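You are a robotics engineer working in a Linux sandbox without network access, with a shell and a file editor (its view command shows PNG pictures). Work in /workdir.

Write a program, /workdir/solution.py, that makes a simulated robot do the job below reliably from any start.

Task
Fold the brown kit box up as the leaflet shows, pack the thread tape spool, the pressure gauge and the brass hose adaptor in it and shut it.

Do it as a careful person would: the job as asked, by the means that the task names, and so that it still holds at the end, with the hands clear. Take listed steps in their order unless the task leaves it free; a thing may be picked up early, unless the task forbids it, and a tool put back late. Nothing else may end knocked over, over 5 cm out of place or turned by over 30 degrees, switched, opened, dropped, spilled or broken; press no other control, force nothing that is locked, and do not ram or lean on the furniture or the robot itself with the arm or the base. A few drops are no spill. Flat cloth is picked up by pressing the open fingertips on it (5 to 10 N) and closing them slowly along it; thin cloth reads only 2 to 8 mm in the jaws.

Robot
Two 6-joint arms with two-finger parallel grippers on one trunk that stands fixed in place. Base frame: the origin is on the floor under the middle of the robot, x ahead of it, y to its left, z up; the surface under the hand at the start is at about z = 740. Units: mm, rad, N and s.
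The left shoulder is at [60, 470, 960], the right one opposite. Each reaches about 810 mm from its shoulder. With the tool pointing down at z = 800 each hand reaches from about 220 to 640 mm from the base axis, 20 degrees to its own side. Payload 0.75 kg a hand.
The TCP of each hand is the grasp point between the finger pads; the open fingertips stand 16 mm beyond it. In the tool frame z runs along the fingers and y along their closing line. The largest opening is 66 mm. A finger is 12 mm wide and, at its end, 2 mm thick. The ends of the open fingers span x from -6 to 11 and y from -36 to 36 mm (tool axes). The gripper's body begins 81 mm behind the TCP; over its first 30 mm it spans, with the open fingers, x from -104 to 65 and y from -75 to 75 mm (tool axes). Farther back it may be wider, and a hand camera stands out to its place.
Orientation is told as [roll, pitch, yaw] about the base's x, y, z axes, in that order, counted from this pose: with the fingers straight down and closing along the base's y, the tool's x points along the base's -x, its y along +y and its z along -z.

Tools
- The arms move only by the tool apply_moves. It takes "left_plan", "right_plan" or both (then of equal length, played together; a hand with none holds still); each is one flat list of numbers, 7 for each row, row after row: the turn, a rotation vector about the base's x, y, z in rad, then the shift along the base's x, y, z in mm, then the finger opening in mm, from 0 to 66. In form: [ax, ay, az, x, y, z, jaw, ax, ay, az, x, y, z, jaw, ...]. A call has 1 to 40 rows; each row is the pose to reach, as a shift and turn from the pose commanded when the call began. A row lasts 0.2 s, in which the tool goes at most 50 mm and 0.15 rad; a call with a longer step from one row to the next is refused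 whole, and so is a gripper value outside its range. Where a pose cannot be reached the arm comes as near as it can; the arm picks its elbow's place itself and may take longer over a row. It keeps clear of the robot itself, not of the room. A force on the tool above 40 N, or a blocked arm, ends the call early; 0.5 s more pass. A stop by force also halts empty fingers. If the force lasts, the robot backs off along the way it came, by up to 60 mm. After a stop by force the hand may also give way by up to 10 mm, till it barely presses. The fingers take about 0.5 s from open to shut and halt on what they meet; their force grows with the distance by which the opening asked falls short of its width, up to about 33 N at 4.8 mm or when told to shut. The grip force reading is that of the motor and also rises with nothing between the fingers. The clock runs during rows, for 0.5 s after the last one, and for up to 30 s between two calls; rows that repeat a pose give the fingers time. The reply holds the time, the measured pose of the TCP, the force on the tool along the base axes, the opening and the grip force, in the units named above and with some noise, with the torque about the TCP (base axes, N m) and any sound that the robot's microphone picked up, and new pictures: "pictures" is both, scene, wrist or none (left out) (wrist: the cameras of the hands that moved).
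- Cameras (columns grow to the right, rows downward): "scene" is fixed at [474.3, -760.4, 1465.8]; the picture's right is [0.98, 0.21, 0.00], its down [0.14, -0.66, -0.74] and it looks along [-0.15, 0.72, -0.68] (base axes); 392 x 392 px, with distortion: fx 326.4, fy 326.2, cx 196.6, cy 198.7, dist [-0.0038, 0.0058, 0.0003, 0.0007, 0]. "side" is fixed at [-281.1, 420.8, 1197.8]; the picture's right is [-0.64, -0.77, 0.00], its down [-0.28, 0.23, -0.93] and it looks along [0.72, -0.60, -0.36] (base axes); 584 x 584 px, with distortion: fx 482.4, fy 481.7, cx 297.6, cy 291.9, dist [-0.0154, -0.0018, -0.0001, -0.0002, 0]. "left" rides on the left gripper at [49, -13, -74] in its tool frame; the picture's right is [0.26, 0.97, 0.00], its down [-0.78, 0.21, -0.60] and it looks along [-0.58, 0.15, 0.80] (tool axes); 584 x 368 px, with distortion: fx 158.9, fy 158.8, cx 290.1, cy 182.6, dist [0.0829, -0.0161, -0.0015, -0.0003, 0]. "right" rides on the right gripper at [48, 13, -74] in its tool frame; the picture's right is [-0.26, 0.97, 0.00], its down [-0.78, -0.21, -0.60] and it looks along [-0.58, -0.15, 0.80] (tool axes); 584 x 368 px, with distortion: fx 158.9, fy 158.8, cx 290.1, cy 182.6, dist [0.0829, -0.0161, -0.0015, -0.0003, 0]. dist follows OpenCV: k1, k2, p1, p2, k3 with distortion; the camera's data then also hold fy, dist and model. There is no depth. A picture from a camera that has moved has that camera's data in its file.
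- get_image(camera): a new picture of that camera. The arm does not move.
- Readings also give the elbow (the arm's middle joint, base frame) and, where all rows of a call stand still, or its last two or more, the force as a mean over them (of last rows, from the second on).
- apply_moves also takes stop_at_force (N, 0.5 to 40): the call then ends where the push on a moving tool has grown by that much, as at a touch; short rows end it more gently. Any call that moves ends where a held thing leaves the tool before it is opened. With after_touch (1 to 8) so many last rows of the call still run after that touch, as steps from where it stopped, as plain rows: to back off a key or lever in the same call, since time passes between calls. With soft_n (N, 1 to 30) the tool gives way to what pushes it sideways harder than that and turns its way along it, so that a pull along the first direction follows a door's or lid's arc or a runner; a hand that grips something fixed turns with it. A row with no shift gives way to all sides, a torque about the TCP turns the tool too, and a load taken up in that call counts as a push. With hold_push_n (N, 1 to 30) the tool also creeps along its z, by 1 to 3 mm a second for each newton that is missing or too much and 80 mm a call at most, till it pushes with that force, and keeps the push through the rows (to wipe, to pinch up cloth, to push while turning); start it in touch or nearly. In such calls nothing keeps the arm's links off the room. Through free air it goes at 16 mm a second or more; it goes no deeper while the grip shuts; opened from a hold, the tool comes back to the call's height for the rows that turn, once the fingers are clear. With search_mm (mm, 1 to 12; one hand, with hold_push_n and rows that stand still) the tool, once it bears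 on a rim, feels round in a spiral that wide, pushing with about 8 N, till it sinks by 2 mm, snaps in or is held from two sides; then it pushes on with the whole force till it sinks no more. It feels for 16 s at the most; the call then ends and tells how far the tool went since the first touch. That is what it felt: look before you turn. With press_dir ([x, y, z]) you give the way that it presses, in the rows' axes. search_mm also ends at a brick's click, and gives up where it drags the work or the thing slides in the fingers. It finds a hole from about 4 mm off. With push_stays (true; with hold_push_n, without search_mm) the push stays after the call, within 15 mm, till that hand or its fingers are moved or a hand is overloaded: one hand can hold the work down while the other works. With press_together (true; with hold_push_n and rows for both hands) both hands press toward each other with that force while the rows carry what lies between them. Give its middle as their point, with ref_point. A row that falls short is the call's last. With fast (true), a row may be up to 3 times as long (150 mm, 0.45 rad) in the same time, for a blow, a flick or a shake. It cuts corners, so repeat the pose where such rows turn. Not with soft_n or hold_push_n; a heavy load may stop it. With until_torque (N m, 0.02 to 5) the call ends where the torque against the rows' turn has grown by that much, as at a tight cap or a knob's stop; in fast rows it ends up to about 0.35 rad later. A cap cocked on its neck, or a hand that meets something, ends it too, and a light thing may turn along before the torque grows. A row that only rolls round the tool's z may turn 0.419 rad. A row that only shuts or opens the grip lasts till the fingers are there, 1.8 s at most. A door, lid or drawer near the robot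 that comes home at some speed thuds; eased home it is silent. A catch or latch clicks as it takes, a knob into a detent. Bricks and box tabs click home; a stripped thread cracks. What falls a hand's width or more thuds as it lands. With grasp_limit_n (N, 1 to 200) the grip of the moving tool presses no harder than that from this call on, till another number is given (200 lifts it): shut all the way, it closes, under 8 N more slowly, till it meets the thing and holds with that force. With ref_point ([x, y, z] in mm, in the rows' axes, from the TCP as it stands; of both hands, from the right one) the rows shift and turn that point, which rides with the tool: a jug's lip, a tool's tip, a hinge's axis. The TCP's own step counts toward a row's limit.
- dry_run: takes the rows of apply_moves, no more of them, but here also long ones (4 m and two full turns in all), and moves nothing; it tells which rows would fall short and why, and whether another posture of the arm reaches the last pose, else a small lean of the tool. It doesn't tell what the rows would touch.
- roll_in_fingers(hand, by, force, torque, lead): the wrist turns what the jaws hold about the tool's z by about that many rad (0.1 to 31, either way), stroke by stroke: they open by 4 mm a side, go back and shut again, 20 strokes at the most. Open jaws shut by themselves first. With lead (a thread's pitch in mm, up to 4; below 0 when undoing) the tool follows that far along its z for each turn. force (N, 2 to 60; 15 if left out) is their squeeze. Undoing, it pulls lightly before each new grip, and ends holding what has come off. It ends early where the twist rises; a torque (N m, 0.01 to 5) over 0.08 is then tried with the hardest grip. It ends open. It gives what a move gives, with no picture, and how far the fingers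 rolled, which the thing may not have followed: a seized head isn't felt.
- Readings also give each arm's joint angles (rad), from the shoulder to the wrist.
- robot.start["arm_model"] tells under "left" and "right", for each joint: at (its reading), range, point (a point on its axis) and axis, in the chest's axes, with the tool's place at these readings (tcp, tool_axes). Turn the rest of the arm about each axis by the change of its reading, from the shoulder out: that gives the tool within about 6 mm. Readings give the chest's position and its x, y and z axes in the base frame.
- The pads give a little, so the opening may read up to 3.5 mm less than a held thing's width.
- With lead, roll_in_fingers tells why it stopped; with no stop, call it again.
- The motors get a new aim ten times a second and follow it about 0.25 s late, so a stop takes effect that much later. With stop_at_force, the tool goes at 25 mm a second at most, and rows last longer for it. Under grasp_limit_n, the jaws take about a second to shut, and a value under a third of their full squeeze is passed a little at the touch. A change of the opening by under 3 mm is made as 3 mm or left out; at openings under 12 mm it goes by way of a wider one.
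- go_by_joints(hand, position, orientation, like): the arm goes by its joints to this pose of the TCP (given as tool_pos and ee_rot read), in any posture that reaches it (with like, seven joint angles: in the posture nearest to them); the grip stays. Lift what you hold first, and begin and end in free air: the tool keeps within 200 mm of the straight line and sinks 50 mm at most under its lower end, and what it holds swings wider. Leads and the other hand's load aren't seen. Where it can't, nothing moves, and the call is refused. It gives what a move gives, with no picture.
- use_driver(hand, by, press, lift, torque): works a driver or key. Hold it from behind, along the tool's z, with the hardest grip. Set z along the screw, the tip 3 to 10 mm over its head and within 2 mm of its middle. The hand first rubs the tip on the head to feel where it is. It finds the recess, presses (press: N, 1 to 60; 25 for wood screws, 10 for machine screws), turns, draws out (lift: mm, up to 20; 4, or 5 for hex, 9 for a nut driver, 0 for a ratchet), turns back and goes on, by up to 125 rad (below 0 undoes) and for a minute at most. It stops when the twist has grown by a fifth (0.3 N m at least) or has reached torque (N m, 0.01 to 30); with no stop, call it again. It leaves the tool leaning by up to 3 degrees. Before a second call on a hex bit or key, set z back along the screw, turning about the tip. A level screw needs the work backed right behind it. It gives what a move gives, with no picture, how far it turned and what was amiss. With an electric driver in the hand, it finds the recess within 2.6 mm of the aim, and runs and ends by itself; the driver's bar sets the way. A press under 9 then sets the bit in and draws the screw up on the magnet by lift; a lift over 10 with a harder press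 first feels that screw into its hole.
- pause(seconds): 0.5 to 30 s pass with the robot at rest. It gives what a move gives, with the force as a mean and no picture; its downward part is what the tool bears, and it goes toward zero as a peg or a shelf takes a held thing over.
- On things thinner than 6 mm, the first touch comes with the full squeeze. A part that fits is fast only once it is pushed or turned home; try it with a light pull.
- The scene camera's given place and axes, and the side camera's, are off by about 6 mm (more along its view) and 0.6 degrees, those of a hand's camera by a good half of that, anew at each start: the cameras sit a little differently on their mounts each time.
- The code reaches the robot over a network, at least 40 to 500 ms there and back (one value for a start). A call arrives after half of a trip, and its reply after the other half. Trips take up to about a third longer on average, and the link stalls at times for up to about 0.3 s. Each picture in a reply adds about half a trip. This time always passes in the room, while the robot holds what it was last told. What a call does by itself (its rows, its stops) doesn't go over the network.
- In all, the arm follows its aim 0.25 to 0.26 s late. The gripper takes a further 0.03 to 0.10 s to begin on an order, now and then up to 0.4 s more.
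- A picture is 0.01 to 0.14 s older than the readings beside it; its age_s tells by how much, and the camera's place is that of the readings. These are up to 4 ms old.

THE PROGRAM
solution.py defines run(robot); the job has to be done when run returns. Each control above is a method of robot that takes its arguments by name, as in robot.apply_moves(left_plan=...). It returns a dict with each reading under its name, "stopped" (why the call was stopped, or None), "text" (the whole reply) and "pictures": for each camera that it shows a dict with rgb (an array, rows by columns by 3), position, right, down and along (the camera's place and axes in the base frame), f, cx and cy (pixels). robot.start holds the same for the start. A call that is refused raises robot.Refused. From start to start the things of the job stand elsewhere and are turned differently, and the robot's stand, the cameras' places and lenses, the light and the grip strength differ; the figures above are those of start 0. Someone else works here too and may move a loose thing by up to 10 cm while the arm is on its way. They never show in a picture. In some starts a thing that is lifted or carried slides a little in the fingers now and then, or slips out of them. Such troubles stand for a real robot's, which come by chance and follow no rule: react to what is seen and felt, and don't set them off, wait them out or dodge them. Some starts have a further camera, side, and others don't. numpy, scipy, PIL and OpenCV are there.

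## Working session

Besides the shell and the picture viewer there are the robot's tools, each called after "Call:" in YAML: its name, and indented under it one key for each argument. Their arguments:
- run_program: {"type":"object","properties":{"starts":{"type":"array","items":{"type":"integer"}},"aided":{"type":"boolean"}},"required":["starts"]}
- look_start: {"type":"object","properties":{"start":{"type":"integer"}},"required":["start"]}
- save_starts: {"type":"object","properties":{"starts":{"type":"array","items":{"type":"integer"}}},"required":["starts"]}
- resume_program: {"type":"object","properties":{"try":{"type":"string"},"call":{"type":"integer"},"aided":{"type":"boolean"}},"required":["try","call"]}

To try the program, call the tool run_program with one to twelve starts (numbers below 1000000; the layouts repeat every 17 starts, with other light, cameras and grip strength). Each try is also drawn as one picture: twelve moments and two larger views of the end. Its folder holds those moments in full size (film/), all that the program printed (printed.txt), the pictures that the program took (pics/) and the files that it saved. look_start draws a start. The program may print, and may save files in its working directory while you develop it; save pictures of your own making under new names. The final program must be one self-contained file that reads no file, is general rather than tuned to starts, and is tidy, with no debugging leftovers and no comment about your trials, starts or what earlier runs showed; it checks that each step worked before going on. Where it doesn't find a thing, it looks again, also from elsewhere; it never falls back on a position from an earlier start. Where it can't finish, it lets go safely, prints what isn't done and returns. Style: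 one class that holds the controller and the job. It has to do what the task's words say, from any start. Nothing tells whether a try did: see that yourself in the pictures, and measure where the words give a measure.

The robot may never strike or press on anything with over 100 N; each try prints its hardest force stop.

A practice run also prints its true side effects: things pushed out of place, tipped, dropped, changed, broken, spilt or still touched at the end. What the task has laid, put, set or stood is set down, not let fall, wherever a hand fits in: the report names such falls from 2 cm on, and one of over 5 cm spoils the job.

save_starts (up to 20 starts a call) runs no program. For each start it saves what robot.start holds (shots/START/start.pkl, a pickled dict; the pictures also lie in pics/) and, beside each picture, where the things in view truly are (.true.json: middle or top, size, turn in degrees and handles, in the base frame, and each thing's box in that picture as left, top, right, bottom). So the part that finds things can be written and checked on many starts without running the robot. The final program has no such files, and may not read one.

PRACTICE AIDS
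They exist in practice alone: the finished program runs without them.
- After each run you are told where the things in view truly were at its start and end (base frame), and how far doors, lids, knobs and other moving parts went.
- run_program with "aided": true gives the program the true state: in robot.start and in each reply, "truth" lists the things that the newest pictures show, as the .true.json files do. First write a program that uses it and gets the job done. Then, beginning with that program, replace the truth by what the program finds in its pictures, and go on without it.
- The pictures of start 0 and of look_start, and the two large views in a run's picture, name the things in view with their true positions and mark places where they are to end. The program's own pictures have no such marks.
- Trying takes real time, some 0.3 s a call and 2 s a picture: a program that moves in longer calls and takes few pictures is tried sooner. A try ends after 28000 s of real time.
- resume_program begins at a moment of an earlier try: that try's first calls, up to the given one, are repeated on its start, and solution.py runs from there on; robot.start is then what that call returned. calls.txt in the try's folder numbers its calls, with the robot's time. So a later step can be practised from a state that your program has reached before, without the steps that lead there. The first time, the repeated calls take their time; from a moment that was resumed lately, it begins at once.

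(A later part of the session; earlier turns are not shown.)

View /workdir/v/s78b.png

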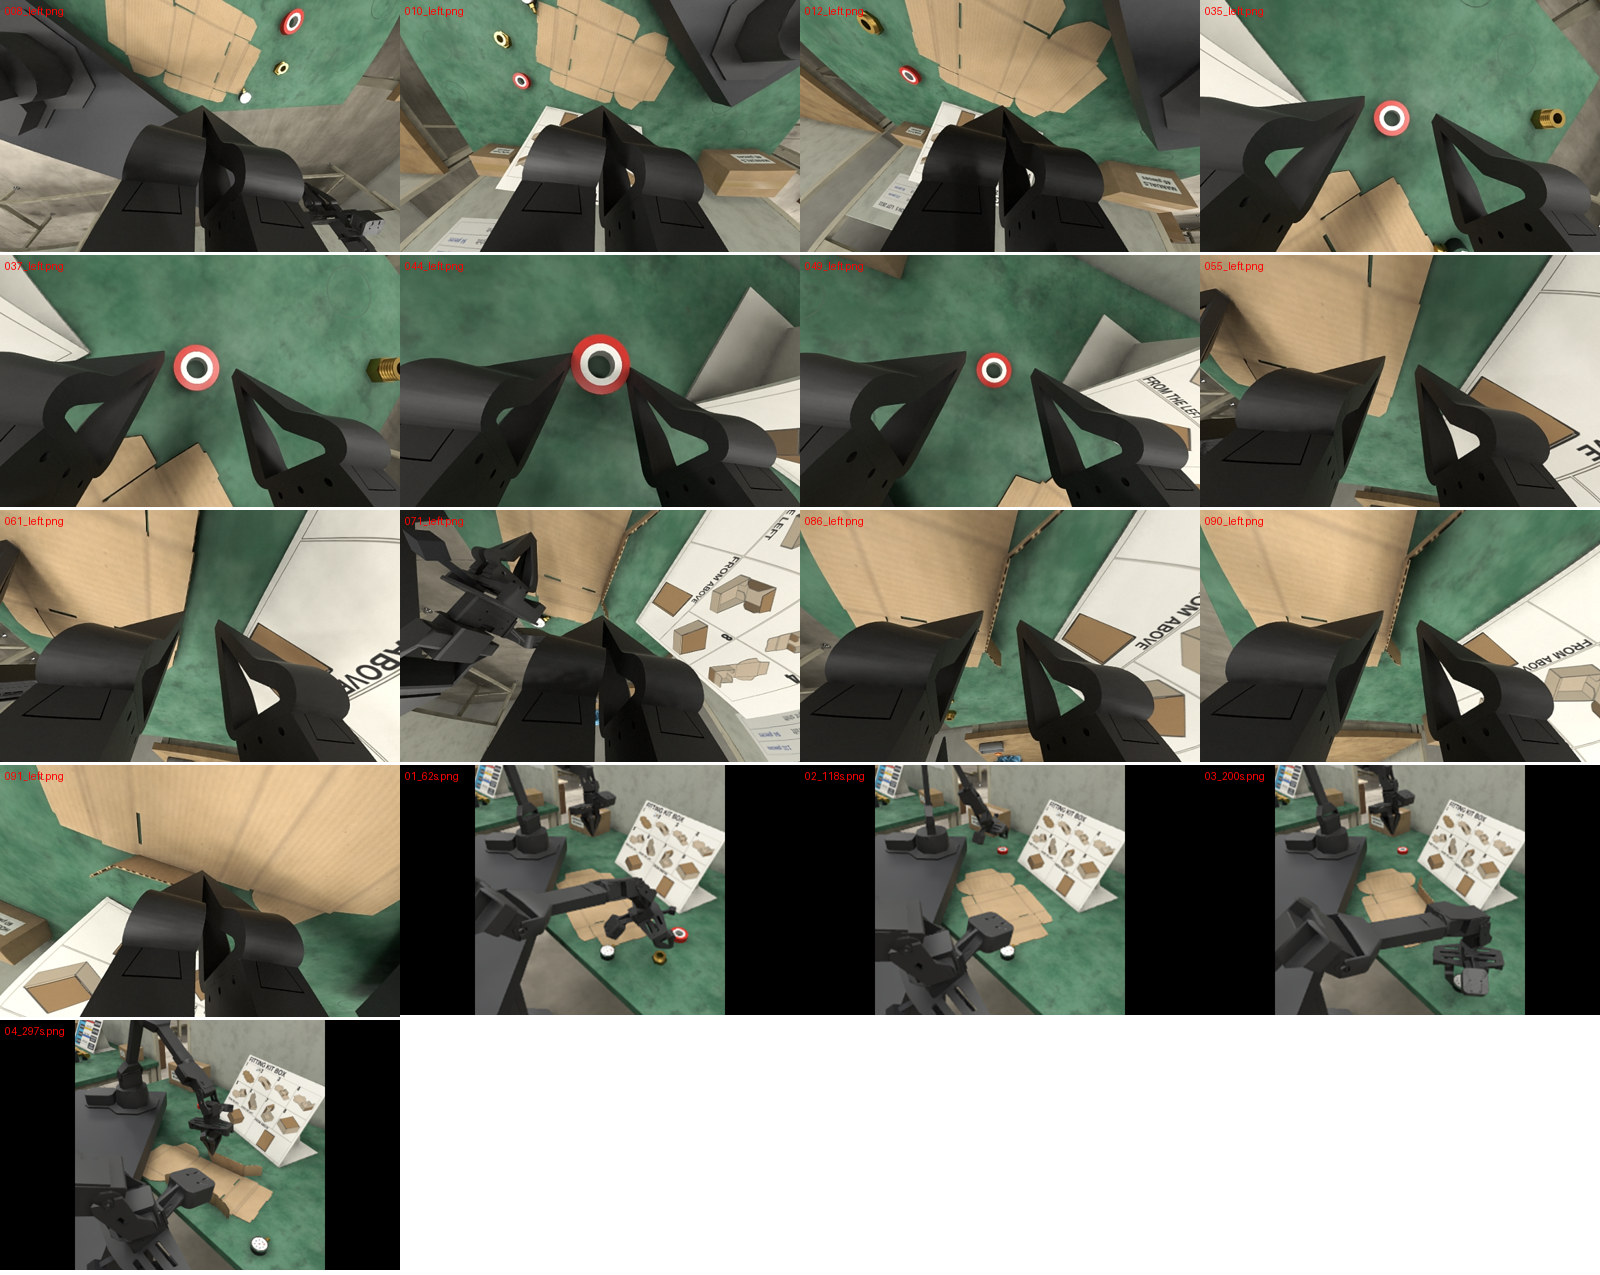

